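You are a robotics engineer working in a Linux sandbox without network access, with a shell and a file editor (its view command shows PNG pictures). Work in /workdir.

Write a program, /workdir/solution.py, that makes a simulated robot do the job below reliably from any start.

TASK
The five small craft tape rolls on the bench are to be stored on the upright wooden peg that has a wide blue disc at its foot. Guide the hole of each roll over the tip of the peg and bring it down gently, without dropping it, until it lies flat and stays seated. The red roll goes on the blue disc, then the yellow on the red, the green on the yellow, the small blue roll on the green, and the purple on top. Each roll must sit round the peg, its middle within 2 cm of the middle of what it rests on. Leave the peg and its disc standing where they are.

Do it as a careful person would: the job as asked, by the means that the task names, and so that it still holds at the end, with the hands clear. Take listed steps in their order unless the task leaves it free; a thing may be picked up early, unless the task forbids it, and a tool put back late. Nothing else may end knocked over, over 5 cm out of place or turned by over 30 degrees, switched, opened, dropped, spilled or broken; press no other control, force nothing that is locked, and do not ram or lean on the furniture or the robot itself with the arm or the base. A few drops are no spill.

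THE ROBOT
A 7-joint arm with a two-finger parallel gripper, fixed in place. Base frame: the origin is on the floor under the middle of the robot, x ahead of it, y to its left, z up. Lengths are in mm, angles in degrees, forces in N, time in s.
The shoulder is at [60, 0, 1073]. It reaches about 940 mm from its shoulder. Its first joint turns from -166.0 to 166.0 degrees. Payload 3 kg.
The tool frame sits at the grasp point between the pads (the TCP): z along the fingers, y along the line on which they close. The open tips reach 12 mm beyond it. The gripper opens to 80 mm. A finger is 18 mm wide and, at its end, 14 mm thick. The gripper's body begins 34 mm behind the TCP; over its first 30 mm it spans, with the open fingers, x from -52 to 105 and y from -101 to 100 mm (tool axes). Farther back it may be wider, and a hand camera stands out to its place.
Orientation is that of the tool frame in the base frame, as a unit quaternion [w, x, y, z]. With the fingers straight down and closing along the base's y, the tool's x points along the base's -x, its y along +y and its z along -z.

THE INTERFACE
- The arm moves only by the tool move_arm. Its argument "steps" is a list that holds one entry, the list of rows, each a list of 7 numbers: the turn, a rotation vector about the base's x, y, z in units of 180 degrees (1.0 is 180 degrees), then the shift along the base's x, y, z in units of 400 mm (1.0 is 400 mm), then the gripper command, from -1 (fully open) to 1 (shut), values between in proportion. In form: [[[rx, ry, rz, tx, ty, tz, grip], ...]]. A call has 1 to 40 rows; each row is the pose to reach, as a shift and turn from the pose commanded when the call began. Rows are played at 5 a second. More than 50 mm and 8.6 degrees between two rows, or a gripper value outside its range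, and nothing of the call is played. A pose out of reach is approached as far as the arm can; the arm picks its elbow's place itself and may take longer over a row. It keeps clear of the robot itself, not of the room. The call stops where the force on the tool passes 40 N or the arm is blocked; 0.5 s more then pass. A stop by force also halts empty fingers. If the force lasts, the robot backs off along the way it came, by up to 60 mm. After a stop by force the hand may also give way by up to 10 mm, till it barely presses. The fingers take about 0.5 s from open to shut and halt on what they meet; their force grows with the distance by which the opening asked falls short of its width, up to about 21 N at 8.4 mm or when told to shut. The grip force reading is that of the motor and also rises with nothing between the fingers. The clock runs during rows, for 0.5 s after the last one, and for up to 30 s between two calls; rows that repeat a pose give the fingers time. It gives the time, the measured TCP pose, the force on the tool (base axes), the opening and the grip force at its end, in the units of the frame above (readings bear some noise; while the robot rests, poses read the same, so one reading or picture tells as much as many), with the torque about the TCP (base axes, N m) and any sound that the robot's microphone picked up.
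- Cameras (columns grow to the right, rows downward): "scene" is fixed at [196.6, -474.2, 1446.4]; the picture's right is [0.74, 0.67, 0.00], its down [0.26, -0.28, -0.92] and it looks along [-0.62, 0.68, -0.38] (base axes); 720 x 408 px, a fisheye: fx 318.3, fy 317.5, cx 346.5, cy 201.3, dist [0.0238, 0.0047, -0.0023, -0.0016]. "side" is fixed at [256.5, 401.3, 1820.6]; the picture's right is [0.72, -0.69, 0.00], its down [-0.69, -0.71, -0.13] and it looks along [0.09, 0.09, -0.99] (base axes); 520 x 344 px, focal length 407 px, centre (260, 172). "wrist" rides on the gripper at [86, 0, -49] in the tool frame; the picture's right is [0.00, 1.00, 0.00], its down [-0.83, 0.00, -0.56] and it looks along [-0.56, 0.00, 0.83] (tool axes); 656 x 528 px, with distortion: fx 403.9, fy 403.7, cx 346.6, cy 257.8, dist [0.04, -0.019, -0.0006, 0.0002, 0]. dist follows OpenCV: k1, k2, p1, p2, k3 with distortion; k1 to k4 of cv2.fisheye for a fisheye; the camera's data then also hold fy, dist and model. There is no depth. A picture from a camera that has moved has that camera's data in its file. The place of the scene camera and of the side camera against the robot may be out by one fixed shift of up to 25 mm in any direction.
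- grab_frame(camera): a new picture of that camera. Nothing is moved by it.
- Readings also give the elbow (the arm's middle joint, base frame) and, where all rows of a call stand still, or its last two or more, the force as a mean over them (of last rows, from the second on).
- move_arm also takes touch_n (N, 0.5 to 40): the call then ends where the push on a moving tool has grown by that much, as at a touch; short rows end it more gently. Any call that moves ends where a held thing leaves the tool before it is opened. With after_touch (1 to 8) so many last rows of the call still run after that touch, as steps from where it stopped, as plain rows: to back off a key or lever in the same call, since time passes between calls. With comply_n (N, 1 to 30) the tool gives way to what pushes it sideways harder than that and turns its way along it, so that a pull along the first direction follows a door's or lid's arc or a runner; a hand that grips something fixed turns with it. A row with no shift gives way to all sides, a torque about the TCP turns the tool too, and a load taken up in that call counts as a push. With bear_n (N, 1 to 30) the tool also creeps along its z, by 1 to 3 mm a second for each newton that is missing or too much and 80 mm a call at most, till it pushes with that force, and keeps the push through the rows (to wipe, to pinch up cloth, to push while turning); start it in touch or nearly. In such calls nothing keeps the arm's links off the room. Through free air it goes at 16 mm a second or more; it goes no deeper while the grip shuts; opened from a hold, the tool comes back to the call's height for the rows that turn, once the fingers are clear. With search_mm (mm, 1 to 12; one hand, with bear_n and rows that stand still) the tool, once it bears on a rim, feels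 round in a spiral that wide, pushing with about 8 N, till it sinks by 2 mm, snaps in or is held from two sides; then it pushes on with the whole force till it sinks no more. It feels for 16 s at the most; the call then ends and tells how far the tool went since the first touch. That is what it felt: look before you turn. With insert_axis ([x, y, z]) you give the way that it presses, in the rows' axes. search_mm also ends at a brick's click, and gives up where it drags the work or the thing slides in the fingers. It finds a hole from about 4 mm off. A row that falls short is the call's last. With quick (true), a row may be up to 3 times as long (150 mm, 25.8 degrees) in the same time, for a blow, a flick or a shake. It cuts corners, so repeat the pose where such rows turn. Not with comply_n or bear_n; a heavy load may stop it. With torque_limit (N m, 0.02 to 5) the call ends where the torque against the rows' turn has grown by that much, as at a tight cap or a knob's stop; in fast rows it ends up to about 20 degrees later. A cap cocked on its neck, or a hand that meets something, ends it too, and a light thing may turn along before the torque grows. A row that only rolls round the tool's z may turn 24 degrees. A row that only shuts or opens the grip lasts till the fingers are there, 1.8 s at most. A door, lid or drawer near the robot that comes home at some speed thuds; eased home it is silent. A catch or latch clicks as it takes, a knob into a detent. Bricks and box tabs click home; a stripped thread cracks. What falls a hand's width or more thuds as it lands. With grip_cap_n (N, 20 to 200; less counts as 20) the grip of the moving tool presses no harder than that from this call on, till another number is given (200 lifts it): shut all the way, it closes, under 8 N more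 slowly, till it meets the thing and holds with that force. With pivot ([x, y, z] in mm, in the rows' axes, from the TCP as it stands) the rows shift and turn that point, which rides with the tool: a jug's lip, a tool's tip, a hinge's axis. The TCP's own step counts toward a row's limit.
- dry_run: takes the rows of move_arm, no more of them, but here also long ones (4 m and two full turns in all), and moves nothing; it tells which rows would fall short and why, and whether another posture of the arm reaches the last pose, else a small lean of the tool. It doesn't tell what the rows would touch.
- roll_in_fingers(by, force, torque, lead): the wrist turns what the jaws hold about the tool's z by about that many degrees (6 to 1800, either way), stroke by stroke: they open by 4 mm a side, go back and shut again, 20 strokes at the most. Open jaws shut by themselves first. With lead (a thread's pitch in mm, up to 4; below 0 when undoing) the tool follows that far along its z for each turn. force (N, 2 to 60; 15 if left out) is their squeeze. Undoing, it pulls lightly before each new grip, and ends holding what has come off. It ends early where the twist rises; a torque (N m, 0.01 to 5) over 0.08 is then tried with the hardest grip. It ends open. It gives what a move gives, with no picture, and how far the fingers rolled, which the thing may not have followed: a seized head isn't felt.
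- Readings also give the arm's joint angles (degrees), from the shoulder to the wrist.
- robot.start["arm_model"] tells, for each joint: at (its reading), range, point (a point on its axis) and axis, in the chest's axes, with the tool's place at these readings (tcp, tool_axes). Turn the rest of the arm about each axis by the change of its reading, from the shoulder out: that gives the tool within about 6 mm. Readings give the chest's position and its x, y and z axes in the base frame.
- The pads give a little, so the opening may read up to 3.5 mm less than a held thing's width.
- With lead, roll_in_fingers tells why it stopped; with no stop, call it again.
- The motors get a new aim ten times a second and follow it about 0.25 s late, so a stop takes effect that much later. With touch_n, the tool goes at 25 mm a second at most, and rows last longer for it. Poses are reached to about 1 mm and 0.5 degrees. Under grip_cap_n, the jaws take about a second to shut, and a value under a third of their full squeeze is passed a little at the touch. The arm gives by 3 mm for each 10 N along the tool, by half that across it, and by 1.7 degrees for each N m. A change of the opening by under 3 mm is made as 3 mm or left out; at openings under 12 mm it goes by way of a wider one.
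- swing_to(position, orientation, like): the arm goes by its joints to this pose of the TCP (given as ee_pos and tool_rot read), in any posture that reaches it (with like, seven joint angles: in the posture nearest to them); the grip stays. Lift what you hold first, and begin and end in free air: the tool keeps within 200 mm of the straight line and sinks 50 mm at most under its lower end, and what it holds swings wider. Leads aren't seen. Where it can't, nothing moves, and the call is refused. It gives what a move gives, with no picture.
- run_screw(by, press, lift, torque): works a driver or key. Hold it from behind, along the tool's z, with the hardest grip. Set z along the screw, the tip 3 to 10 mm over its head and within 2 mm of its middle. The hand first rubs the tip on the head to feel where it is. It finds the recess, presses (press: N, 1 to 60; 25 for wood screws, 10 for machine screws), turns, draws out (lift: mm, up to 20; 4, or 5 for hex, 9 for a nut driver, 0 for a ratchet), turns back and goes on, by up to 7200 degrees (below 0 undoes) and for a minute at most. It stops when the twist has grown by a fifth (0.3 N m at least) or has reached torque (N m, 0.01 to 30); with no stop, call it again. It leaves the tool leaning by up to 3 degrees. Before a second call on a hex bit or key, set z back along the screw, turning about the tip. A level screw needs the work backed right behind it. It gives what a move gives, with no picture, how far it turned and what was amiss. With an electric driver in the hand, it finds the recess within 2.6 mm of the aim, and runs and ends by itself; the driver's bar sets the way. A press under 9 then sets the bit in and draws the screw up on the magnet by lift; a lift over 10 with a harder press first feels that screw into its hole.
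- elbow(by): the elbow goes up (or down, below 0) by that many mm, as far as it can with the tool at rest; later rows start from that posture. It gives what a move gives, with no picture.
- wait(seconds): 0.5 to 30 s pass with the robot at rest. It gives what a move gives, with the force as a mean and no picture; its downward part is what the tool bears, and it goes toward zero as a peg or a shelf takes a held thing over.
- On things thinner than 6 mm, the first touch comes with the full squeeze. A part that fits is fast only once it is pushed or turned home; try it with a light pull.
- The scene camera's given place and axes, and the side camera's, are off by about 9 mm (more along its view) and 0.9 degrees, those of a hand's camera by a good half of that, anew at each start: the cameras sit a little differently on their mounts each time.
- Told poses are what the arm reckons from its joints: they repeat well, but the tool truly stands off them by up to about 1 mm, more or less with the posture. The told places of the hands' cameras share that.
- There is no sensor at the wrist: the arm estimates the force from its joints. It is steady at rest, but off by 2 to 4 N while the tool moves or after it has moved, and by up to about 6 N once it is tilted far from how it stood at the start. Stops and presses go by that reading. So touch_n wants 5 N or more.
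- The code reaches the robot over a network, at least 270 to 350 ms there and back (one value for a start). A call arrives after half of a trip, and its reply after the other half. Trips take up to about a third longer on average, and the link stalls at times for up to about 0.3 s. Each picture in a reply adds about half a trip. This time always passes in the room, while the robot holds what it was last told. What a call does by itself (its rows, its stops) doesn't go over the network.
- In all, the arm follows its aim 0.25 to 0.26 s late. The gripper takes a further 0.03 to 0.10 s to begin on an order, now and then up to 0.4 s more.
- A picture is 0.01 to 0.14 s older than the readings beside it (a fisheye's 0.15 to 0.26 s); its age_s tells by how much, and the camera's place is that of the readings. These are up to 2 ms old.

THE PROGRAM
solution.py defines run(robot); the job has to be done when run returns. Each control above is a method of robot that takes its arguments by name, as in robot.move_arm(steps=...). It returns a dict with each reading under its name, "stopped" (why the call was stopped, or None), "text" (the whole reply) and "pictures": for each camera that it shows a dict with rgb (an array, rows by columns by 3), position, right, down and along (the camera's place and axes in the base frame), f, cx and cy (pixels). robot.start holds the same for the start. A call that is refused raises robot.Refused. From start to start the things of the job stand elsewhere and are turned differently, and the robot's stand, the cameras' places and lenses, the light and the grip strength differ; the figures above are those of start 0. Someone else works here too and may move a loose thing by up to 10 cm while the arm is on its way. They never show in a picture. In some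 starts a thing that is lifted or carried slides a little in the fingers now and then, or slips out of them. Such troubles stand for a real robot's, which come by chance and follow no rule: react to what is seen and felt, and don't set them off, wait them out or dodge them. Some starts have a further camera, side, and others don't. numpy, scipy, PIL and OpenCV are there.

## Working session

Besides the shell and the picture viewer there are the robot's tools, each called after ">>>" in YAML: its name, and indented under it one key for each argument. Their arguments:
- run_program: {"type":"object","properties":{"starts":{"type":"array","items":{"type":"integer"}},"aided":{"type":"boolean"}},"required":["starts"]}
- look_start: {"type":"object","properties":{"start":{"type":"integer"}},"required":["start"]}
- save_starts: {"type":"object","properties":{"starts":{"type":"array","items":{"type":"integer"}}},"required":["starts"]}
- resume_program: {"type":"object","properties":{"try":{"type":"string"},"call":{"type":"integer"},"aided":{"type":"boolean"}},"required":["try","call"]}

Start 0 reads:
clock: 0.0
ee_pos: [340.6, 345.9, 1098.7]
tool_rot: [0.0, 0.0, 1.0, 0.0]
contact_force: [0.0, 0.0, 0.0]
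wrist_torque: [0.0, 0.0, 0.0]
gripper_width: 80.1
finger_force: 0.1
joint angles: [50.5, -18.9, 0.4, 134.8, 0.1, 64.1, 50.9]
elbow: [43.9, -18.0, 1399.1]
chest position: [0.0, 0.1, 1073.0]
chest axes: [[1.0, 0.0, 0.0], [0.0, 1.0, 0.0], [0.0, 0.0, 1.0]]
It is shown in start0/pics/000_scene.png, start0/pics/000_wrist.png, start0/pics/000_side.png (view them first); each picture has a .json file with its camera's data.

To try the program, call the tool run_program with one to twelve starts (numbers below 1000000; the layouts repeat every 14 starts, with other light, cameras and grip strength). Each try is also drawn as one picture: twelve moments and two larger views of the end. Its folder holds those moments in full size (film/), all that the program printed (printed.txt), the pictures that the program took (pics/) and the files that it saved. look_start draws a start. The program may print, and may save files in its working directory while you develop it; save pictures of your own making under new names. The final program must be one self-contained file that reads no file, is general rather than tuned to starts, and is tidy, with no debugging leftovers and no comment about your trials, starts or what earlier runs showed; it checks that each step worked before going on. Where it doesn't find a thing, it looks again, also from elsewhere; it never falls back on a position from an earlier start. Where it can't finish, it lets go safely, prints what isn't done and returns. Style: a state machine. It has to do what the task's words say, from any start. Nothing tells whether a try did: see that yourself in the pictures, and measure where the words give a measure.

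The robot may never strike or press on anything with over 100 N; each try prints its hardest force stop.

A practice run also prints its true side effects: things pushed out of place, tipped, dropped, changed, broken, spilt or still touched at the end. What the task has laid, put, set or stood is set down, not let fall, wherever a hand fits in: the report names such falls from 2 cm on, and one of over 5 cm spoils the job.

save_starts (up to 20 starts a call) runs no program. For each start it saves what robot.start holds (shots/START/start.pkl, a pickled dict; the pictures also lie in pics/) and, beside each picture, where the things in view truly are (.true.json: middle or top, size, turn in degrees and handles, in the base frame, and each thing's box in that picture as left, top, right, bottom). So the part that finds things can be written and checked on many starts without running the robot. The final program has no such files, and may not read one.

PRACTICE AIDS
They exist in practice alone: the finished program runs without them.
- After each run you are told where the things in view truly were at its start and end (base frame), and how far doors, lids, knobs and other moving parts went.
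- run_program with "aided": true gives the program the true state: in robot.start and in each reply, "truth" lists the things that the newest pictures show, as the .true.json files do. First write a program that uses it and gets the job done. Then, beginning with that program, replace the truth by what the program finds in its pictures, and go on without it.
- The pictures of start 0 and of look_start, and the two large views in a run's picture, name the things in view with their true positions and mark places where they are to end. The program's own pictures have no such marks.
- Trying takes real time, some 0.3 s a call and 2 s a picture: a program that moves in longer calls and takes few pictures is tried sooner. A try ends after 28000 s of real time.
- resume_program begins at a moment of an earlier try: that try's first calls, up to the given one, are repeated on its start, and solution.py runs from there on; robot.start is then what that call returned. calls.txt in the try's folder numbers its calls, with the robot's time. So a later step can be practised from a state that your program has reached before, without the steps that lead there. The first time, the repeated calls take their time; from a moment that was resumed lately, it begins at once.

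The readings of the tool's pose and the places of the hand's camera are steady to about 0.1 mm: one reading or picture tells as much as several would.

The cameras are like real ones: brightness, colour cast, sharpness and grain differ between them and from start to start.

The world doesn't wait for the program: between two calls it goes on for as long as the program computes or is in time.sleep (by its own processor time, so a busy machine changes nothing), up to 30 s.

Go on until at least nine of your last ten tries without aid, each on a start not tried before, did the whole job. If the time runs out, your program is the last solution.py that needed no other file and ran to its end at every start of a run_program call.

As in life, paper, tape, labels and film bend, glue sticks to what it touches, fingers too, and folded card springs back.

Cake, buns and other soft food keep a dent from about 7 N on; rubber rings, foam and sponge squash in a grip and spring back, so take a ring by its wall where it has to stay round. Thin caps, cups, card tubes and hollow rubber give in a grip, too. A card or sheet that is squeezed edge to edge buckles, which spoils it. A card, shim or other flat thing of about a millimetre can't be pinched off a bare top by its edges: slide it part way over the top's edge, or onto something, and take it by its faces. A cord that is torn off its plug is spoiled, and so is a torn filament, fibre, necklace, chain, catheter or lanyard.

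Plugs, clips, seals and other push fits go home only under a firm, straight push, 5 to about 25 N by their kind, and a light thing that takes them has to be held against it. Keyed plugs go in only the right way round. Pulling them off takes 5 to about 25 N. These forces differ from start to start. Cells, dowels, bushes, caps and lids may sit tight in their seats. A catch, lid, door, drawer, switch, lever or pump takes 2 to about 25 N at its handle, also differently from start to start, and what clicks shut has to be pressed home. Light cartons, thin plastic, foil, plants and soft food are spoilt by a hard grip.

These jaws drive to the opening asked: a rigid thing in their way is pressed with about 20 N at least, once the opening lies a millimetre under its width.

```bash
cd /workdir; ls -laR . | head -50; for f in start0/pics/*.json; do echo $f; cat $f; echo; done; nproc; python3 -c "import cv2, scipy, numpy; print(cv2.__version__, scipy.__version__, numpy.__version__)"
```

```text
.:
total 16
drwxr-xr-x  4 agent agent 4096 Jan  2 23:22 .
drwxr-xr-x 22 root  root  4096 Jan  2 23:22 ..
drwxr-xr-x  2 agent agent 4096 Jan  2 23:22 pics
drwxr-xr-x  3 agent agent 4096 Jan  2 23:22 start0

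./pics:
total 8
drwxr-xr-x 2 agent agent 4096 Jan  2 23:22 .
drwxr-xr-x 4 agent agent 4096 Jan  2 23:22 ..

./start0:
total 12
drwxr-xr-x 3 agent agent 4096 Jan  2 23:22 .
drwxr-xr-x 4 agent agent 4096 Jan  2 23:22 ..
drwxr-xr-x 2 agent agent 4096 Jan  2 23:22 pics

./start0/pics:
total 1108
drwxr-xr-x 2 agent agent   4096 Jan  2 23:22 .
drwxr-xr-x 3 agent agent   4096 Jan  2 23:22 ..
-rw-r--r-- 1 agent agent    271 Jan  1  1970 000_scene.json
-rw-r--r-- 1 agent agent 423626 Jan  1  1970 000_scene.png
-rw-r--r-- 1 agent agent    194 Jan  1  1970 000_side.json
-rw-r--r-- 1 agent agent 250107 Jan  1  1970 000_side.png
-rw-r--r-- 1 agent agent    268 Jan  1  1970 000_wrist.json
-rw-r--r-- 1 agent agent 432754 Jan  1  1970 000_wrist.png
start0/pics/000_scene.json
{"position": [196.6, -474.2, 1446.4], "right": [0.7401, 0.6725, 0.0], "down": [0.2582, -0.2841, -0.9234], "along": [-0.621, 0.6834, -0.3839], "f": 318.3, "cx": 346.5, "cy": 201.3, "fy": 317.5, "dist": [0.0238, 0.0047, -0.0023, -0.0016], "model": "fisheye", "age_s": 0.24}
start0/pics/000_side.json
{"position": [256.5, 401.3, 1820.6], "right": [0.7205, -0.6934, 0.0], "down": [-0.6879, -0.7148, -0.1263], "along": [0.0876, 0.091, -0.992], "f": 407.1, "cx": 260.0, "cy": 172.0, "age_s": 0.033}
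start0/pics/000_wrist.json
{"position": [254.4, 344.8, 1146.6], "right": [0.001, 1.0, -0.0006], "down": [0.827, -0.0004, 0.5623], "along": [0.5623, -0.0011, -0.827], "f": 403.9, "cx": 346.6, "cy": 257.8, "fy": 403.7, "dist": [0.04, -0.019, -0.0006, 0.0002, 0], "model": "radial", "age_s": 0.037}
2
4.12.0 1.16.1 2.3.5
```

View /workdir/start0/pics/000_scene.png

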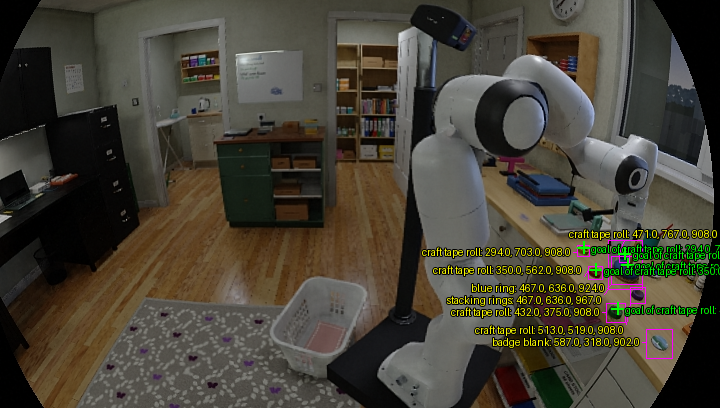

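View /workdir/start0/pics/000_wrist.png

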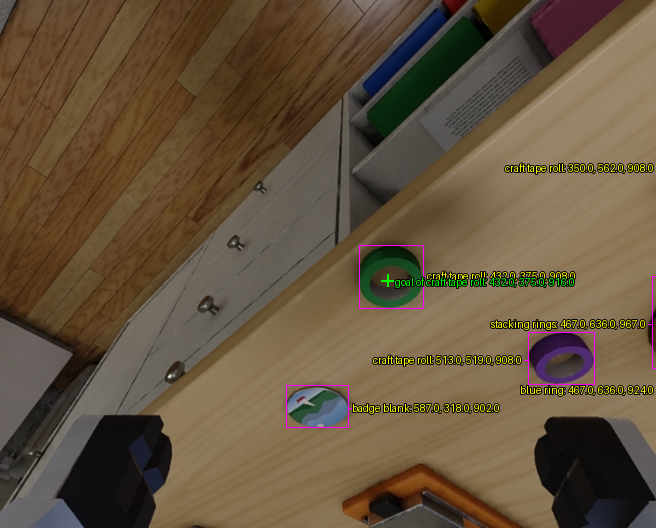

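View /workdir/start0/pics/000_side.png

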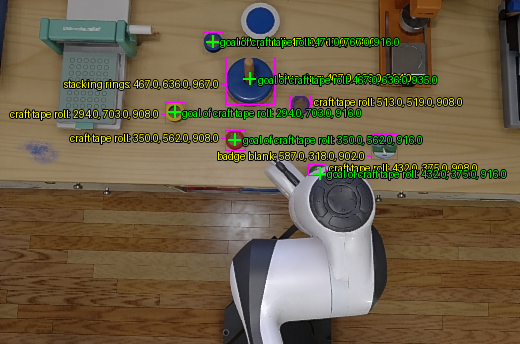

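>>> save_starts:
  starts: [0,1,2,3,4,5,6,7,8,9,10,11,12,13,14,15,16,17,18,19]

```text
shots/0: start.pkl, pics/000_scene.true.json, pics/000_wrist.true.json, pics/000_side.true.json
shots/1: start.pkl, pics/000_scene.true.json, pics/000_wrist.true.json, pics/000_side.true.json
shots/2: start.pkl, pics/000_scene.true.json, pics/000_wrist.true.json, pics/000_side.true.json
shots/3: start.pkl, pics/000_scene.true.json, pics/000_wrist.true.json, pics/000_side.true.json
shots/4: start.pkl, pics/000_scene.true.json, pics/000_wrist.true.json, pics/000_side.true.json
shots/5: start.pkl, pics/000_scene.true.json, pics/000_wrist.true.json, pics/000_side.true.json
shots/6: start.pkl, pics/000_scene.true.json, pics/000_wrist.true.json, pics/000_side.true.json
shots/7: start.pkl, pics/000_scene.true.json, pics/000_wrist.true.json, pics/000_side.true.json
shots/8: start.pkl, pics/000_scene.true.json, pics/000_wrist.true.json, pics/000_side.true.json
shots/9: start.pkl, pics/000_scene.true.json, pics/000_wrist.true.json, pics/000_side.true.json
shots/10: start.pkl, pics/000_scene.true.json, pics/000_wrist.true.json, pics/000_side.true.json
shots/11: start.pkl, pics/000_scene.true.json, pics/000_wrist.true.json, pics/000_side.true.json
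shots/12: start.pkl, pics/000_scene.true.json, pics/000_wrist.true.json, pics/000_side.true.json
shots/13: start.pkl, pics/000_scene.true.json, pics/000_wrist.true.json, pics/000_side.true.json
shots/14: start.pkl, pics/000_scene.true.json, pics/000_wrist.true.json, pics/000_side.true.json
shots/15: start.pkl, pics/000_scene.true.json, pics/000_wrist.true.json, pics/000_side.true.json
shots/16: start.pkl, pics/000_scene.true.json, pics/000_wrist.true.json, pics/000_side.true.json
shots/17: start.pkl, pics/000_scene.true.json, pics/000_wrist.true.json, pics/000_side.true.json
shots/18: start.pkl, pics/000_scene.true.json, pics/000_wrist.true.json, pics/000_side.true.json
shots/19: start.pkl, pics/000_scene.true.json, pics/000_wrist.true.json, pics/000_side.true.json
```

```bash
cd /workdir; ls shots/0/pics; cat shots/0/pics/000_side.true.json; echo; python3 -c "
import pickle
d=pickle.load(open('shots/0/start.pkl','rb'))
for k,v in d.items():
    if k=='pictures':
        for c,p in v.items(): print(c,{a:(b if a!='rgb' else b.shape) for a,b in p.items()})
    else: print(k,repr(v))
"
```

```text
000_scene.json
000_scene.png
000_scene.true.json
000_side.json
000_side.png
000_side.true.json
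000_wrist.json
000_wrist.png
000_wrist.true.json
{"time_s": 0.0, "things": [{"name": "craft tape roll", "centre": [350.0, 562.0, 908.0], "size": [44.0, 44.0, 15.0], "yaw": 145.0, "tilt": 0, "foot_top_z": [900.0, 915.0], "box": [225, 130, 245, 150]}, {"name": "blue ring", "centre": [467.0, 636.0, 924.0], "size": [108.0, 103.0, 22.0], "yaw": -135.0, "tilt": 0, "foot_top_z": [913.0, 934.0], "box": [226, 57, 274, 104]}, {"name": "craft tape roll", "centre": [294.0, 703.0, 908.0], "size": [44.0, 44.0, 15.0], "yaw": -53.0, "tilt": 0, "foot_top_z": [900.0, 915.0], "box": [165, 102, 185, 123]}, {"name": "craft tape roll", "centre": [432.0, 375.0, 908.0], "size": [44.0, 44.0, 15.0], "yaw": 150.0, "tilt": 0, "foot_top_z": [900.0, 915.0], "box": [308, 164, 325, 175]}, {"name": "craft tape roll", "centre": [471.0, 767.0, 908.0], "size": [44.0, 44.0, 15.0], "yaw": -139.0, "tilt": 0, "foot_top_z": [900.0, 915.0], "box": [203, 32, 223, 53]}, {"name": "craft tape roll", "centre": [513.0, 519.0, 908.0], "size": [44.0, 44.0, 15.0], "yaw": -107.0, "tilt": 0, "foot_top_z": [900.0, 915.0], "box": [290, 95, 310, 115]}, {"name": "badge blank", "centre": [587.0, 318.0, 902.0], "size": [58.0, 58.0, 4.0], "yaw": -45.0, "tilt": 0, "foot_top_z": [900.0, 904.0], "box": [371, 134, 397, 159]}, {"name": "stacking rings", "centre": [467.0, 636.0, 967.0], "size": [115.0, 115.0, 135.0], "yaw": -135.0, "tilt": 0, "foot_top_z": [900.0, 1035.0], "box": [225, 57, 275, 107]}]}
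stopped None
text 'clock: 0.0\nee_pos: [340.6, 345.9, 1098.7]\ntool_rot: [0.0, 0.0, 1.0, 0.0]\ncontact_force: [0.0, 0.0, 0.0]\nwrist_torque: [0.0, 0.0, 0.0]\ngripper_width: 80.1\nfinger_force: 0.1\njoint angles: [50.5, -18.9, 0.4, 134.8, 0.1, 64.1, 50.9]\nelbow: [43.9, -18.0, 1399.1]\nchest position: [0.0, 0.1, 1073.0]\nchest axes: [[1.0, 0.0, 0.0], [0.0, 1.0, 0.0], [0.0, 0.0, 1.0]]'
clock 0.0
ee_pos [340.6, 345.9, 1098.7]
tool_rot [0.0, 0.0, 1.0, 0.0]
contact_force [0.0, 0.0, 0.0]
wrist_torque [0.0, 0.0, 0.0]
gripper_width 80.1
finger_force 0.1
joint angles [50.5, -18.9, 0.4, 134.8, 0.1, 64.1, 50.9]
elbow [43.9, -18.0, 1399.1]
chest position [0.0, 0.1, 1073.0]
chest axes [[1.0, 0.0, 0.0], [0.0, 1.0, 0.0], [0.0, 0.0, 1.0]]
scene {'position': array([ 196.6, -474.2, 1446.4]), 'right': array([0.7401, 0.6725, 0.    ]), 'down': array([ 0.2582, -0.2841, -0.9234]), 'along': array([-0.621 ,  0.6834, -0.3839]), 'f': 318.3, 'cx': 346.5, 'cy': 201.3, 'fy': 317.5, 'dist': array([ 0.0238,  0.0047, -0.0023, -0.0016]), 'model': 'fisheye', 'age_s': 0.24, 'rgb': (408, 720, 3)}
wrist {'position': array([ 254.4,  344.8, 1146.6]), 'right': array([ 1.e-03,  1.e+00, -6.e-04]), 'down': array([ 8.270e-01, -4.000e-04,  5.623e-01]), 'along': array([ 0.5623, -0.0011, -0.827 ]), 'f': 403.9, 'cx': 346.6, 'cy': 257.8, 'fy': 403.7, 'dist': array([ 0.04  , -0.019 , -0.0006,  0.0002,  0.    ]), 'model': 'radial', 'age_s': 0.037, 'rgb': (528, 656, 3)}
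side {'position': array([ 256.5,  401.3, 1820.6]), 'right': array([ 0.7205, -0.6934,  0.    ]), 'down': array([-0.6879, -0.7148, -0.1263]), 'along': array([ 0.0876,  0.091 , -0.992 ]), 'f': 407.1, 'cx': 260.0, 'cy': 172.0, 'age_s': 0.033, 'rgb': (344, 520, 3)}
arm_model {'at': [50.53, -18.91, 0.39, 134.76, 0.15, 64.13, 50.87], 'range': [[-164.0, 164.0], [-99.0, 99.0], [-164.0, 164.0], [6.0, 174.0], [-164.0, 164.0], [-33.0, 179.0], [-209.0, 119.0]], 'point': [[60.0, 0.0, 0.0], [60.0, 0.0, 0.0], [-5.1, -79.0, 298.9], [44.1, -18.4, 325.7], [284.9, 277.5, 232.5], [284.9, 277.5, 232.5], [340.5, 345.8, 125.5]], 'axis': [[0.0, 0.0, 1.0], [-0.7719, 0.6357, 0.0], [-0.206, -0.2501, 0.946], [-0.776, 0.6307, -0.0022], [0.5683, 0.6977, -0.4361], [-0.7753, 0.6316, 0.0001], [0.0001, 0.0003, -1.0]], 'slides': [False, False, False, False, False, False, False], 'tcp': [340.5, 345.8, 25.5], 'tool_axes': [[-1.0, 0.0006, -0.0001], [0.0006, 1.0, 0.0003], [0.0001, 0.0003, -1.0]]}
```

```bash
cd /workdir; cat > lay.py <<'E'
import pickle,json,glob,sys,numpy as np
for s in map(int,sys.argv[1:]):
    d=pickle.load(open(f'shots/{s}/start.pkl','rb'))
    th={}
    for f in glob.glob(f'shots/{s}/pics/*.true.json'):
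        for t in json.load(open(f))['things']:
            th.setdefault((t['name'],tuple(t['centre'])),[t,[]])[1].append(f.split('_')[-1][:2])
    print('==',s,d['ee_pos'],d['tool_rot'],d['joint angles'],d['chest position'],list(d['pictures']))
    w=d['pictures']['wrist'];print('  wrist',w['position']-d['ee_pos'],w['along'],w['f'],w['cx'],w['cy'],w['rgb'].shape,w.get('dist'),w.get('model'))
    for k,(t,c) in sorted(th.items()):
        print('   ',k,t['size'],t['yaw'],t['tilt'],t['foot_top_z'],c, 'r=%.0f'%np.hypot(t['centre'][0]-60,t['centre'][1]))
E
python3 lay.py $(seq 0 19)
```

```text
== 0 [340.6, 345.9, 1098.7] [0.0, 0.0, 1.0, 0.0] [50.5, -18.9, 0.4, 134.8, 0.1, 64.1, 50.9] [0.0, 0.1, 1073.0] ['scene', 'wrist', 'side']
  wrist [-86.2  -1.1  47.9] [ 0.5623 -0.0011 -0.827 ] 403.9 346.6 257.8 (528, 656, 3) [ 0.04   -0.019  -0.0006  0.0002  0.    ] radial
    ('badge blank', (587.0, 318.0, 902.0)) [58.0, 58.0, 4.0] -45.0 0 [900.0, 904.0] ['wr', 'si', 'sc'] r=616
    ('blue ring', (467.0, 636.0, 924.0)) [108.0, 103.0, 22.0] -135.0 0 [913.0, 934.0] ['wr', 'si', 'sc'] r=755
    ('craft tape roll', (294.0, 703.0, 908.0)) [44.0, 44.0, 15.0] -53.0 0 [900.0, 915.0] ['wr', 'si', 'sc'] r=741
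    ('craft tape roll', (350.0, 562.0, 908.0)) [44.0, 44.0, 15.0] 145.0 0 [900.0, 915.0] ['wr', 'si', 'sc'] r=632
    ('craft tape roll', (432.0, 375.0, 908.0)) [44.0, 44.0, 15.0] 150.0 0 [900.0, 915.0] ['wr', 'si', 'sc'] r=528
    ('craft tape roll', (471.0, 767.0, 908.0)) [44.0, 44.0, 15.0] -139.0 0 [900.0, 915.0] ['wr', 'si', 'sc'] r=870
    ('craft tape roll', (513.0, 519.0, 908.0)) [44.0, 44.0, 15.0] -107.0 0 [900.0, 915.0] ['wr', 'si', 'sc'] r=689
    ('stacking rings', (467.0, 636.0, 967.0)) [115.0, 115.0, 135.0] -135.0 0 [900.0, 1035.0] ['wr', 'si', 'sc'] r=755
== 1 [345.2, 377.5, 1180.0] [0.001, 0.0, 1.0, 0.001] [51.5, -16.0, 1.2, 120.0, 0.3, 75.9, 52.6] [0.1, 0.0, 1072.9] ['scene', 'wrist', 'side']
  wrist [-85.9  -1.3  48.1] [ 0.5638  0.0009 -0.8259] 403.9 346.6 257.8 (528, 656, 3) [ 0.04   -0.019  -0.0006  0.0002  0.    ] radial
    ('badge blank', (587.0, 318.0, 902.0)) [58.0, 58.0, 4.0] -45.0 0 [900.0, 904.0] ['wr', 'si', 'sc'] r=616
    ('blue ring', (549.0, 554.0, 924.0)) [108.0, 103.0, 22.0] -135.0 0 [913.0, 934.0] ['wr', 'si', 'sc'] r=739
    ('craft tape roll', (363.0, 577.0, 908.0)) [44.0, 44.0, 15.0] 162.0 0 [900.0, 915.0] ['wr', 'si', 'sc'] r=652
    ('craft tape roll', (430.0, 379.0, 907.0)) [44.0, 44.0, 15.0] 171.0 0 [900.0, 915.0] ['wr', 'si', 'sc'] r=530
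    ('craft tape roll', (485.0, 480.0, 908.0)) [44.0, 44.0, 15.0] 33.0 0 [900.0, 915.0] ['wr', 'si', 'sc'] r=641
    ('craft tape roll', (551.0, 699.0, 908.0)) [44.0, 44.0, 15.0] 75.0 0 [900.0, 915.0] ['wr', 'si', 'sc'] r=854
    ('craft tape roll', (648.0, 441.0, 907.0)) [44.0, 44.0, 15.0] -135.0 0 [900.0, 915.0] ['wr', 'si', 'sc'] r=735
    ('stacking rings', (549.0, 554.0, 967.0)) [115.0, 115.0, 135.0] -135.0 0 [900.0, 1035.0] ['wr', 'si', 'sc'] r=739
== 2 [353.8, 332.3, 1108.5] [0.0, 0.0, 1.0, 0.0] [48.1, -19.7, 0.4, 134.0, 0.1, 65.6, 48.4] [-0.0, 0.2, 1072.9] ['scene', 'wrist', 'side']
  wrist [-86.3  -1.2  48.1] [ 5.627e-01  3.000e-04 -8.266e-01] 403.9 346.6 257.8 (528, 656, 3) [ 0.04   -0.019  -0.0006  0.0002  0.    ] radial
    ('badge blank', (552.0, 354.0, 902.0)) [58.0, 58.0, 4.0] -45.0 0 [900.0, 904.0] ['wr', 'si', 'sc'] r=606Traceback (most recent call last):
  File "/workdir/lay.py", line 11, in <module>
    print('   ',k,t['size'],t['yaw'],t['tilt'],t['foot_top_z'],c, 'r=%.0f'%np.hypot(t['centre'][0]-60,t['centre'][1]))
                  ~^^^^^^^^
KeyError: 'size'
```

```bash
cd /workdir; mkdir -p v; cat > mont.py <<'E'
import cv2,sys,numpy as np
def mont(files,out,cols,w,h):
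    ims=[]
    for f in files:
        im=cv2.imread(f) if isinstance(f,str) else f
        s=min(w/im.shape[1],h/im.shape[0]); im=cv2.resize(im,None,fx=s,fy=s,interpolation=cv2.INTER_AREA if s<1 else cv2.INTER_CUBIC)
        c=np.zeros((h,w,3),np.uint8); c[:im.shape[0],:im.shape[1]]=im[:h,:w]
        if isinstance(f,str): cv2.putText(c,f[-32:],(3,12),0,0.4,(0,255,255),1)
        ims.append(c)
    while len(ims)%cols: ims.append(np.zeros((h,w,3),np.uint8))
    cv2.imwrite(out,np.vstack([np.hstack(ims[i:i+cols]) for i in range(0,len(ims),cols)]))
if __name__=='__main__':
    mont(sys.argv[5:],sys.argv[1],int(sys.argv[2]),int(sys.argv[3]),int(sys.argv[4]))
E
python3 mont.py v/side.png 4 480 330 $(for i in $(seq 0 15); do echo shots/$i/pics/000_side.png; done)
python3 mont.py v/wrist.png 4 480 380 $(for i in $(seq 0 15); do echo shots/$i/pics/000_wrist.png; done)
python3 mont.py v/scene.png 4 480 300 $(for i in $(seq 0 15); do echo shots/$i/pics/000_scene.png; done)
```

```text
(no output)
```

```bash
cd /workdir; sed -i "s/t\['size'\],t\['yaw'\],t\['tilt'\],t\['foot_top_z'\]/t.get('size',t),t.get('yaw'),t.get('tilt'),t.get('foot_top_z')/" lay.py; python3 lay.py $(seq 2 19) | sed 's/\.0//g' | cut -c1-200
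```

```text
== 2 [353.8, 332.3, 1108.5] [0, 0, 1, 0] [48.1, -19.7, 0.4, 134, 0.1, 65.6, 48.4] [-0, 0.2, 1072.9] ['scene', 'wrist', 'side']
  wrist [-86.3  -1.2  48.1] [ 5.627e-01  300e-04 -8.266e-01] 403.9 346.6 257.8 (528, 656, 3) [ 04   -019  -0006  0002  0.    ] radial
    ('badge blank', (552, 354, 902)) [58, 58, 4] -45 0 [900, 904] ['wr', 'si', 'sc'] r=606
    ('badge press die', (725, 457, 922)) {'name': 'badge press die', 'centre': [725, 457, 922], 'handles': [[689, 421, 923]], 'moves': 'slides', 'axis': [0.71, 0.71, 0], 'now': 0, 'shut_open': [0, 80]
    ('blue ring', (431, 672, 924)) [108, 103, 22] -135 0 [913, 934] ['wr', 'si', 'sc'] r=768
    ('craft tape roll', (267, 796, 908)) [44, 44, 15] -80 0 [900, 915] ['wr', 'si', 'sc'] r=822
    ('craft tape roll', (310, 527, 908)) [44, 44, 15] 38 0 [900, 915] ['wr', 'si', 'sc'] r=583
    ('craft tape roll', (359, 610, 908)) [44, 44, 15] 47 0 [900, 915] ['wr', 'si', 'sc'] r=679
    ('craft tape roll', (479, 546, 907)) [44, 44, 15] -44 0 [900, 915] ['wr', 'si', 'sc'] r=688
    ('craft tape roll', (584, 602, 908)) [44, 44, 15] -179 0 [900, 915] ['wr', 'si', 'sc'] r=798
    ('stacking rings', (431, 672, 967)) [115, 115, 135] -135 0 [900, 1035] ['wr', 'si', 'sc'] r=768
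== 3 [400, 94.5, 1166.7] [001, 0, 1, 0] [12.7, -37.8, 2.2, 139.8, 1.3, 77.9, 14.2] [0.1, 0, 1072.9] ['scene', 'wrist', 'side']
  wrist [-86.   -1.   48.1] [ 0.5625 -0014 -0.8268] 403.9 346.6 257.8 (528, 656, 3) [ 04   -019  -0006  0002  0.    ] radial
    ('badge blank', (516, 248, 902)) [58, 58, 4] -45 0 [900, 904] ['wr', 'si', 'sc'] r=519
    ('blue ring', (396, 566, 924)) [108, 103, 22] -135 0 [913, 934] ['wr', 'si', 'sc'] r=658
    ('craft tape roll', (225, 468, 908)) [44, 44, 15] 37 0 [900, 915] ['wr', 'si', 'sc'] r=496
    ('craft tape roll', (255, 538, 908)) [44, 44, 15] -113 0 [900, 915] ['wr', 'si', 'sc'] r=572
    ('craft tape roll', (285, 619, 908)) [44, 44, 15] 78 0 [900, 915] ['wr', 'si', 'sc'] r=659
    ('craft tape roll', (334, 485, 907)) [44, 44, 15] -172 0 [900, 915] ['wr', 'si', 'sc'] r=557
    ('craft tape roll', (504, 411, 907)) [44, 44, 15] 95 0 [900, 915] ['wr', 'si', 'sc'] r=605
== 4 [373.5, 266.1, 1168.3] [0, -001, 1, 0] [37.3, -26.9, 2.5, 131.5, 1.2, 75.4, 39.2] [-0.1, 0, 1072.9] ['scene', 'wrist', 'side']
  wrist [-86.1  -1.4  48.1] [ 5.609e-01 -300e-04 -8.279e-01] 403.9 346.6 257.8 (528, 656, 3) [ 04   -019  -0006  0002  0.    ] radial
    ('badge blank', (587, 248, 902)) [58, 58, 4] -45 0 [900, 904] ['wr', 'si', 'sc'] r=582
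    ('blue ring', (467, 566, 924)) [108, 103, 22] -135 0 [913, 934] ['wr', 'si', 'sc'] r=697
    ('craft tape roll', (278, 593, 908)) [44, 44, 15] 56 0 [900, 915] ['wr', 'si', 'sc'] r=632
    ('craft tape roll', (366, 397, 908)) [44, 44, 15] 106 0 [900, 915] ['wr', 'si', 'sc'] r=501
    ('craft tape roll', (397, 646, 908)) [44, 44, 15] 72 0 [900, 915] ['wr', 'si', 'sc'] r=729
    ('craft tape roll', (551, 369, 908)) [44, 44, 15] -28 0 [900, 915] ['wr', 'si', 'sc'] r=614
    ('craft tape roll', (624, 430, 908)) [44, 44, 15] -118 0 [900, 915] ['wr', 'si', 'sc'] r=709
    ('stacking rings', (467, 566, 967)) [115, 115, 135] -135 0 [900, 1035] ['wr', 'si', 'sc'] r=697
== 5 [476.6, 168, 1186.9] [-001, -001, 1, 0] [19.7, -20.2, 1.9, 122.9, 0.7, 77.4, 21.3] [-0.1, 0.1, 1072.9] ['scene', 'wrist', 'side']
  wrist [-86.1  -1.1  48.3] [ 0.5622  0023 -0.827 ] 403.9 346.6 257.8 (528, 656, 3) [ 04   -019  -0006  0002  0.    ] radial
    ('badge blank', (552, 354, 902)) [58, 58, 4] -45 0 [900, 904] ['wr', 'si', 'sc'] r=606
    ('blue ring', (511, 592, 924)) [108, 103, 22] -135 0 [913, 934] ['wr', 'si', 'sc'] r=744
    ('craft tape roll', (260, 616, 908)) [44, 44, 15] 176 0 [900, 915] ['wr', 'si', 'sc'] r=648
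    ('craft tape roll', (438, 523, 908)) [44, 44, 15] -119 0 [900, 915] ['wr', 'si', 'sc'] r=645
    ('craft tape roll', (470, 450, 907)) [44, 44, 15] 82 0 [900, 915] ['wr', 'si', 'sc'] r=609
    ('craft tape roll', (476, 698, 908)) [44, 44, 15] -152 0 [900, 915] ['wr', 'si', 'sc'] r=813
    ('craft tape roll', (606, 549, 908)) [44, 44, 15] -53 0 [900, 915] ['wr', 'si', 'sc'] r=774
== 6 [310.3, 214.9, 1142.5] [0, 0, 1, 0] [60.8, -43.9, -15.8, 145.9, -11.2, 77.2, 51.7] [0.1, 0, 1072.9] ['scene', 'wrist', 'side']
  wrist [-85.8  -1.3  48.3] [ 0.5627  0011 -0.8266] 403.9 346.6 257.8 (528, 656, 3) [ 04   -019  -0006  0002  0.    ] radial
    ('badge blank', (587, 318, 902)) [58, 58, 4] -45 0 [900, 904] ['wr', 'si', 'sc'] r=616
    ('blue ring', (549, 554, 924)) [108, 103, 22] -135 0 [913, 934] ['wr', 'si', 'sc'] r=739
    ('craft tape roll', (354, 698, 908)) [44, 44, 15] 44 0 [900, 915] ['wr', 'si', 'sc'] r=757
    ('craft tape roll', (400, 575, 908)) [44, 44, 15] 43 0 [900, 915] ['wr', 'si', 'sc'] r=668
    ('craft tape roll', (405, 460, 907)) [44, 44, 15] 82 0 [900, 915] ['wr', 'si', 'sc'] r=575
    ('craft tape roll', (515, 421, 908)) [44, 44, 15] 40 0 [900, 915] ['wr', 'si', 'sc'] r=620
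    ('craft tape roll', (648, 441, 907)) [44, 44, 15] -135 0 [900, 915] ['wr', 'si', 'sc'] r=735
== 7 [77.6, 501.9, 1110.9] [0, 0, 1, 0] [66.5, -10.1, 20.4, 123.3, 3.8, 66.2, 85] [0, 0.2, 1073.1] ['scene', 'wrist', 'side']
  wrist [-86.3  -1.1  48. ] [ 5.624e-01  400e-04 -8.269e-01] 403.9 346.6 257.8 (528, 656, 3) [ 04   -019  -0006  0002  0.    ] radial
    ('blue ring', (431, 601, 924)) [108, 103, 22] -135 0 [913, 934] ['wr', 'si', 'sc'] r=706
    ('craft tape roll', (226, 586, 908)) [44, 44, 15] 67 0 [900, 915] ['wr', 'si', 'sc'] r=609
    ('craft tape roll', (289, 733, 908)) [44, 44, 15] -143 0 [900, 915] ['wr', 'si', 'sc'] r=768
    ('craft tape roll', (358, 423, 907)) [44, 44, 15] 76 0 [900, 915] ['wr', 'si', 'sc'] r=517
    ('craft tape roll', (491, 378, 907)) [44, 44, 15] 14 0 [900, 915] ['wr', 'si', 'sc'] r=573
    ('craft tape roll', (556, 530, 907)) [44, 44, 15] 88 0 [900, 915] ['wr', 'si', 'sc'] r=726
    ('embossing roller pattern flap', (154, 832, 938)) {'name': 'embossing roller pattern flap', 'centre': [154, 832, 938], 'handles': [[92, 771, 938]], 'moves': 'turns', 'axis': [-0.71, -0.71, 0], 'p
    ('embossing roller platform', (156, 834, 929)) {'name': 'embossing roller platform', 'centre': [156, 834, 929], 'moves': 'slides', 'axis': [0.71, 0.71, 0], 'now': 0, 'shut_open': [0, 220], 'box': 
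    ('stacking rings', (431, 601, 967)) [115, 115, 135] -135 0 [900, 1035] ['wr', 'si', 'sc'] r=706
== 8 [238, 506.5, 1176.6] [0, 0, 1, 0] [70.2, -4.7, 0.4, 108.5, 0, 76.3, 70.6] [-0, -0.1, 1072.7] ['scene', 'wrist', 'side']
  wrist [-86.1  -1.1  48. ] [ 5.636e-01 -500e-04 -8.260e-01] 403.9 346.6 257.8 (528, 656, 3) [ 04   -019  -0006  0002  0.    ] radial
    ('badge blank', (551, 354, 902)) [58, 58, 4] -45 0 [900, 904] ['wr', 'si', 'sc'] r=605
    ('blue ring', (431, 672, 924)) [108, 103, 22] -135 0 [913, 934] ['wr', 'si', 'sc'] r=768
    ('craft tape roll', (211, 650, 908)) [44, 44, 15] 172 0 [900, 915] ['wr', 'si', 'sc'] r=667
    ('craft tape roll', (310, 687, 908)) [44, 44, 15] -130 0 [900, 915] ['wr', 'si', 'sc'] r=731
    ('craft tape roll', (339, 581, 908)) [44, 44, 15] 168 0 [900, 915] ['wr', 'si', 'sc'] r=645
    ('craft tape roll', (386, 529, 907)) [44, 44, 15] -60 0 [900, 915] ['wr', 'si', 'sc'] r=621
    ('craft tape roll', (587, 622, 908)) [44, 44, 15] -163 0 [900, 915] ['wr', 'si', 'sc'] r=815
    ('stacking rings', (431, 672, 967)) [115, 115, 135] -135 0 [900, 1035] ['wr', 'si', 'sc'] r=768
== 9 [359.8, 319.3, 1133.8] [0, -001, 1, 0] [45.2, -21.5, 1.4, 131.9, 0.5, 69.6, 46.2] [0, 0, 1073] ['scene', 'wrist', 'side']
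  wrist [-86.   -1.3  48.1] [ 0.563   0015 -0.8265] 403.9 346.6 257.8 (528, 656, 3) [ 04   -019  -0006  0002  0.    ] radial
    ('badge blank', (622, 283, 902)) [58, 58, 4] -45 0 [900, 904] ['wr', 'si', 'sc'] r=629
    ('blue ring', (502, 601, 924)) [108, 103, 22] -135 0 [913, 934] ['wr', 'si', 'sc'] r=746
    ('craft tape roll', (351, 556, 908)) [44, 44, 15] -3 0 [900, 915] ['wr', 'si', 'sc'] r=628
    ('craft tape roll', (387, 661, 908)) [44, 44, 15] -58 0 [900, 915] ['wr', 'si', 'sc'] r=737
    ('craft tape roll', (481, 467, 908)) [44, 44, 15] -27 0 [900, 915] ['wr', 'si', 'sc'] r=629
    ('craft tape roll', (510, 335, 907)) [44, 44, 15] 81 0 [900, 915] ['wr', 'si', 'sc'] r=561
    ('craft tape roll', (583, 417, 907)) [44, 44, 15] -98 0 [900, 915] ['wr', 'si', 'sc'] r=669
    ('stacking rings', (502, 601, 967)) [115, 115, 135] -135 0 [900, 1035] ['wr', 'si', 'sc'] r=746
== 10 [392.6, 177.9, 1113.3] [0, 0, 1, 002] [25.3, -32.2, 2.4, 143.7, 1.5, 68.4, 26.8] [0.1, 0.1, 1073] ['scene', 'wrist', 'side']
  wrist [-86.   -1.2  48.2] [ 0.5629  0029 -0.8265] 403.9 346.6 257.8 (528, 656, 3) [ 04   -019  -0006  0002  0.    ] radial
    ('badge blank', (540, -190, 902)) [58, 58, 4] -90 0 [900, 904] ['wr', 'si', 'sc'] r=516
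    ('blue ring', (680, 120, 924)) [108, 103, 22] 180 0 [913, 934] ['wr', 'si', 'sc'] r=632
    ('craft tape roll', (472, 310, 908)) [44, 44, 15] -102 0 [900, 915] ['wr', 'si', 'sc'] r=516
    ('craft tape roll', (525, 194, 908)) [44, 44, 15] -99 0 [900, 915] ['wr', 'si', 'sc'] r=504
    ('craft tape roll', (548, 77, 907)) [44, 44, 15] 96 0 [900, 915] ['wr', 'si', 'sc'] r=494
    ('craft tape roll', (611, 0, 908)) [44, 44, 15] -88 0 [900, 915] ['wr', 'si', 'sc'] r=551
    ('craft tape roll', (642, 283, 908)) [44, 44, 15] 152 0 [900, 915] ['wr', 'si', 'sc'] r=647
    ('embossing roller pattern flap', (647, 480, 938)) {'name': 'embossing roller pattern flap', 'centre': [647, 480, 938], 'handles': [[560, 480, 938]], 'moves': 'turns', 'axis': [-1, 0, 0], 'pivot':
    ('embossing roller platform', (650, 480, 929)) {'name': 'embossing roller platform', 'centre': [650, 480, 929], 'moves': 'slides', 'axis': [1, 0, 0], 'now': 0, 'shut_open': [0, 220], 'box': [596, 
    ('stacking rings', (680, 120, 967)) [115, 115, 135] -180 0 [900, 1035] ['wr', 'si', 'sc'] r=632
== 11 [368.9, 382, 1198] [0, -001, 1, 0] [48.9, -12.8, 1.9, 114.1, 0.4, 78.7, 50.6] [-0.1, -0.3, 1072.9] ['scene', 'wrist', 'side']
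  wrist [-85.9  -1.1  47.9] [ 0.5626  0027 -0.8268] 403.9 346.6 257.8 (528, 656, 3) [ 04   -019  -0006  0002  0.    ] radial
    ('badge blank', (516, 318, 902)) [58, 58, 4] -45 0 [900, 904] ['wr', 'si', 'sc'] r=556
    ('blue ring', (474, 559, 924)) [108, 103, 22] -135 0 [913, 934] ['wr', 'si', 'sc'] r=696
    ('craft tape roll', (228, 542, 908)) [44, 44, 15] 152 0 [900, 915] ['wr', 'si', 'sc'] r=567
    ('craft tape roll', (250, 659, 908)) [44, 44, 15] 46 0 [900, 915] ['wr', 'si', 'sc'] r=686
    ('craft tape roll', (358, 495, 908)) [44, 44, 15] 179 0 [900, 915] ['wr', 'si', 'sc'] r=578
    ('craft tape roll', (450, 406, 907)) [44, 44, 15] 111 0 [900, 915] ['wr', 'si', 'sc'] r=563
    ('craft tape roll', (515, 462, 907)) [44, 44, 15] -152 0 [900, 915] ['wr', 'si', 'sc'] r=648
    ('stacking rings', (474, 559, 967)) [115, 115, 135] -135 0 [900, 1035] ['wr', 'si', 'sc'] r=696
== 12 [80.8, 392.9, 1141.8] [002, -002, 1, 001] [70, -30.9, 14.3, 137.6, 7.5, 72.5, 80] [-0.1, 0, 1072.9] ['scene', 'wrist', 'side']
  wrist [-86.2  -1.4  47.8] [ 0.5654  0052 -0.8248] 403.9 346.6 257.8 (528, 656, 3) [ 04   -019  -0006  0002  0.    ] radial
    ('blue ring', (509, 523, 924)) [108, 103, 22] -135 0 [913, 934] ['wr', 'si', 'sc'] r=689
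    ('craft tape roll', (279, 476, 908)) [44, 44, 15] -171 0 [900, 915] ['wr', 'si', 'sc'] r=524
    ('craft tape roll', (298, 641, 908)) [44, 44, 15] 71 0 [900, 915] ['wr', 'si', 'sc'] r=684
    ('craft tape roll', (342, 412, 908)) [44, 44, 15] -52 0 [900, 915] ['wr', 'si', 'sc'] r=499
    ('craft tape roll', (416, 453, 907)) [44, 44, 15] -67 0 [900, 915] ['wr', 'si', 'sc'] r=576
    ('craft tape roll', (423, 330, 907)) [44, 44, 15] 21 0 [900, 915] ['wr', 'si', 'sc'] r=491
== 13 [375.7, 205.4, 1192.6] [-001, -001, 1, 0] [28.4, -33.2, 3.6, 132.7, 2, 80.5, 31] [0, -0, 1072.9] ['scene', 'wrist', 'side']
  wrist [-85.8  -1.1  48.1] [ 0.5621 -0013 -0.827 ] 403.9 346.6 257.8 (528, 656, 3) [ 04   -019  -0006  0002  0.    ] radial
    ('badge blank', (587, 318, 902)) [58, 58, 4] -45 0 [900, 904] ['wr', 'si', 'sc'] r=616
    ('blue ring', (467, 636, 924)) [108, 103, 22] -135 0 [913, 934] ['wr', 'si', 'sc'] r=755
    ('craft tape roll', (281, 657, 908)) [44, 44, 15] -126 0 [900, 915] ['wr', 'si', 'sc'] r=693
    ('craft tape roll', (383, 704, 908)) [44, 44, 15] 78 0 [900, 915] ['wr', 'si', 'sc'] r=775
    ('craft tape roll', (394, 548, 907)) [44, 44, 15] 24 0 [900, 915] ['wr', 'si', 'sc'] r=642
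    ('craft tape roll', (513, 397, 907)) [44, 44, 15] -130 0 [900, 915] ['wr', 'si', 'sc'] r=602
    ('craft tape roll', (612, 533, 907)) [44, 44, 15] -15 0 [900, 915] ['wr', 'si', 'sc'] r=767
== 14 [405.3, 266.7, 1196] [-001, 0, 1, 0] [35.5, -22.4, 1.8, 123.6, 0.7, 78.9, 37.1] [-0, 0.1, 1073.1] ['scene', 'wrist', 'side']
  wrist [-86.9  -0.8  47.4] [ 5.612e-01  400e-04 -8.276e-01] 403.9 346.6 257.8 (528, 656, 3) [ 04   -019  -0006  0002  0.    ] radial
    ('badge blank', (587, 318, 902)) [58, 58, 4] -45 0 [900, 904] ['wr', 'si', 'sc'] r=616
    ('blue ring', (467, 636, 924)) [108, 103, 22] -135 0 [913, 934] ['wr', 'si', 'sc'] r=755
    ('craft tape roll', (294, 703, 908)) [44, 44, 15] -53 0 [900, 915] ['wr', 'si', 'sc'] r=741
    ('craft tape roll', (350, 562, 908)) [44, 44, 15] 145 0 [900, 915] ['wr', 'si', 'sc'] r=632
    ('craft tape roll', (432, 376, 908)) [44, 44, 15] 150 0 [900, 915] ['wr', 'si', 'sc'] r=529
    ('craft tape roll', (471, 767, 908)) [44, 44, 15] -139 0 [900, 915] ['wr', 'si', 'sc'] r=870
    ('craft tape roll', (513, 519, 908)) [44, 44, 15] -107 0 [900, 915] ['wr', 'si', 'sc'] r=689
== 15 [45, 387.1, 1141.6] [0, 0, 1, 0] [66.8, -33.4, 21.2, 138.3, 12, 73.7, 81.3] [0, 0.1, 1073.1] ['scene', 'wrist', 'side']
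  wrist [-86.1  -1.1  48.2] [ 5.621e-01 -200e-04 -8.270e-01] 403.9 346.6 257.8 (528, 656, 3) [ 04   -019  -0006  0002  0.    ] radial
    ('blue ring', (549, 554, 924)) [108, 103, 22] -135 0 [913, 934] ['wr', 'si', 'sc'] r=739
    ('craft tape roll', (363, 577, 908)) [44, 44, 15] 162 0 [900, 915] ['wr', 'si', 'sc'] r=652
    ('craft tape roll', (430, 379, 907)) [44, 44, 15] 171 0 [900, 915] ['wr', 'si', 'sc'] r=530
    ('craft tape roll', (485, 479, 908)) [44, 44, 15] 33 0 [900, 915] ['wr', 'si', 'sc'] r=640
    ('craft tape roll', (551, 699, 908)) [44, 44, 15] 75 0 [900, 915] ['wr', 'si', 'sc'] r=854
    ('craft tape roll', (648, 441, 907)) [44, 44, 15] -135 0 [900, 915] ['wr', 'si', 'sc'] r=735
== 16 [417.8, 246.2, 1184.2] [0, 0, 1, 0] [32.3, -22.8, 1.8, 125.6, 0.7, 77.1, 33.8] [-0, -0.1, 1073] ['scene', 'wrist', 'side']
  wrist [-85.9  -1.   48. ] [ 5.622e-01 -200e-04 -8.270e-01] 403.9 346.6 257.8 (528, 656, 3) [ 04   -019  -0006  0002  0.    ] radial
    ('badge blank', (551, 354, 902)) [58, 58, 4] -45 0 [900, 904] ['wr', 'si', 'sc'] r=605
    ('badge press lever', (786, 492, 1144)) {'name': 'badge press lever', 'centre': [786, 492, 1144], 'handles': [[757, 488, 1190]], 'moves': 'turns', 'axis': [0.71, -0.71, 0], 'pivot': [813, 545, 103
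    ('blue ring', (431, 672, 924)) [108, 103, 22] -135 0 [913, 934] ['wr', 'si', 'sc'] r=768
    ('craft tape roll', (267, 796, 908)) [44, 44, 15] -80 0 [900, 915] ['wr', 'si', 'sc'] r=822
    ('craft tape roll', (310, 527, 908)) [44, 44, 15] 38 0 [900, 915] ['wr', 'si', 'sc'] r=583
    ('craft tape roll', (359, 610, 908)) [44, 44, 15] 48 0 [900, 915] ['wr', 'si', 'sc'] r=679
    ('craft tape roll', (479, 546, 907)) [44, 44, 15] -43 0 [900, 915] ['wr', 'si', 'sc'] r=688
    ('craft tape roll', (584, 603, 908)) [44, 44, 15] -179 0 [900, 915] ['wr', 'si', 'sc'] r=799
== 17 [392.1, 177.8, 1187.9] [0, 0, 1, 0] [23.8, -33.2, 3.4, 133.5, 1.9, 79.7, 26.4] [0.1, 0.1, 1072.9] ['scene', 'wrist', 'side']
  wrist [-86.2  -0.9  48.2] [ 0.5626 -001  -0.8268] 403.9 346.6 257.8 (528, 656, 3) [ 04   -019  -0006  0002  0.    ] radial
    ('badge blank', (516, 247, 902)) [58, 58, 4] -45 0 [900, 904] ['wr', 'si', 'sc'] r=519
    ('badge press die', (690, 351, 922)) {'name': 'badge press die', 'centre': [690, 351, 922], 'handles': [[654, 315, 923]], 'moves': 'slides', 'axis': [0.71, 0.71, 0], 'now': 0, 'shut_open': [0, 80]
    ('badge press lever', (751, 386, 1144)) {'name': 'badge press lever', 'centre': [751, 386, 1144], 'handles': [[721, 382, 1190]], 'moves': 'turns', 'axis': [0.71, -0.71, 0], 'pivot': [778, 438, 103
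    ('blue ring', (396, 566, 924)) [108, 103, 22] -135 0 [913, 934] ['wr', 'si', 'sc'] r=658
    ('craft tape roll', (225, 468, 908)) [44, 44, 15] 37 0 [900, 915] ['wr', 'si', 'sc'] r=496
    ('craft tape roll', (255, 538, 908)) [44, 44, 15] -113 0 [900, 915] ['wr', 'si', 'sc'] r=572
    ('craft tape roll', (285, 619, 908)) [44, 44, 15] 78 0 [900, 915] ['wr', 'si', 'sc'] r=659
    ('craft tape roll', (334, 485, 907)) [44, 44, 15] -172 0 [900, 915] ['wr', 'si', 'sc'] r=557
    ('craft tape roll', (504, 411, 907)) [44, 44, 15] 95 0 [900, 915] ['wr', 'si', 'sc'] r=605
== 18 [406.9, 205.1, 1109.2] [0, 0, 1, 0] [29.7, -27.1, 0.7, 140.3, 0.4, 66.8, 30.2] [-0, -0.1, 1073] ['scene', 'wrist', 'side']
  wrist [-86.2  -1.3  48.4] [ 0.5619  0009 -0.8273] 403.9 346.6 257.8 (528, 656, 3) [ 04   -019  -0006  0002  0.    ] radial
    ('badge blank', (587, 248, 902)) [58, 58, 4] -45 0 [900, 904] ['wr', 'si', 'sc'] r=582
    ('badge press die', (761, 351, 922)) {'name': 'badge press die', 'centre': [761, 351, 922], 'handles': [[725, 315, 923]], 'moves': 'slides', 'axis': [0.71, 0.71, 0], 'now': 0, 'shut_open': [0, 80]
    ('blue ring', (467, 566, 924)) [108, 103, 22] -135 0 [913, 934] ['wr', 'si', 'sc'] r=697
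    ('craft tape roll', (278, 593, 908)) [44, 44, 15] 56 0 [900, 915] ['wr', 'si', 'sc'] r=632
    ('craft tape roll', (366, 397, 908)) [44, 44, 15] 106 0 [900, 915] ['wr', 'si', 'sc'] r=501
    ('craft tape roll', (397, 646, 908)) [44, 44, 15] 72 0 [900, 915] ['wr', 'si', 'sc'] r=729
    ('craft tape roll', (551, 369, 908)) [44, 44, 15] -28 0 [900, 915] ['wr', 'si', 'sc'] r=614
    ('craft tape roll', (624, 430, 908)) [44, 44, 15] -118 0 [900, 915] ['wr', 'si', 'sc'] r=709
    ('stacking rings', (467, 566, 967)) [115, 115, 135] -135 0 [900, 1035] ['wr', 'si', 'sc'] r=697
== 19 [522.8, 66.6, 1184.8] [0, 0, 1, 0] [6.2, -17, 1.7, 120.2, 0.5, 76.8, 7.8] [-0.1, -0, 1073.1] ['scene', 'wrist', 'side']
  wrist [-86.   -1.   48.1] [ 0.5628  0012 -0.8267] 403.9 346.6 257.8 (528, 656, 3) [ 04   -019  -0006  0002  0.    ] radial
    ('badge blank', (552, 354, 902)) [58, 58, 4] -45 0 [900, 904] ['wr', 'si', 'sc'] r=606
    ('blue ring', (511, 592, 924)) [108, 103, 22] -135 0 [913, 934] ['wr', 'si', 'sc'] r=744
    ('craft tape roll', (260, 616, 908)) [44, 44, 15] 176 0 [900, 915] ['wr', 'si', 'sc'] r=648
    ('craft tape roll', (438, 523, 908)) [44, 44, 15] -119 0 [900, 915] ['wr', 'si', 'sc'] r=645
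    ('craft tape roll', (470, 450, 907)) [44, 44, 15] 82 0 [900, 915] ['wr', 'si', 'sc'] r=609
    ('craft tape roll', (476, 698, 908)) [44, 44, 15] -152 0 [900, 915] ['wr', 'si', 'sc'] r=813
    ('craft tape roll', (606, 549, 908)) [44, 44, 15] -53 0 [900, 915] ['wr', 'si', 'sc'] r=774
```

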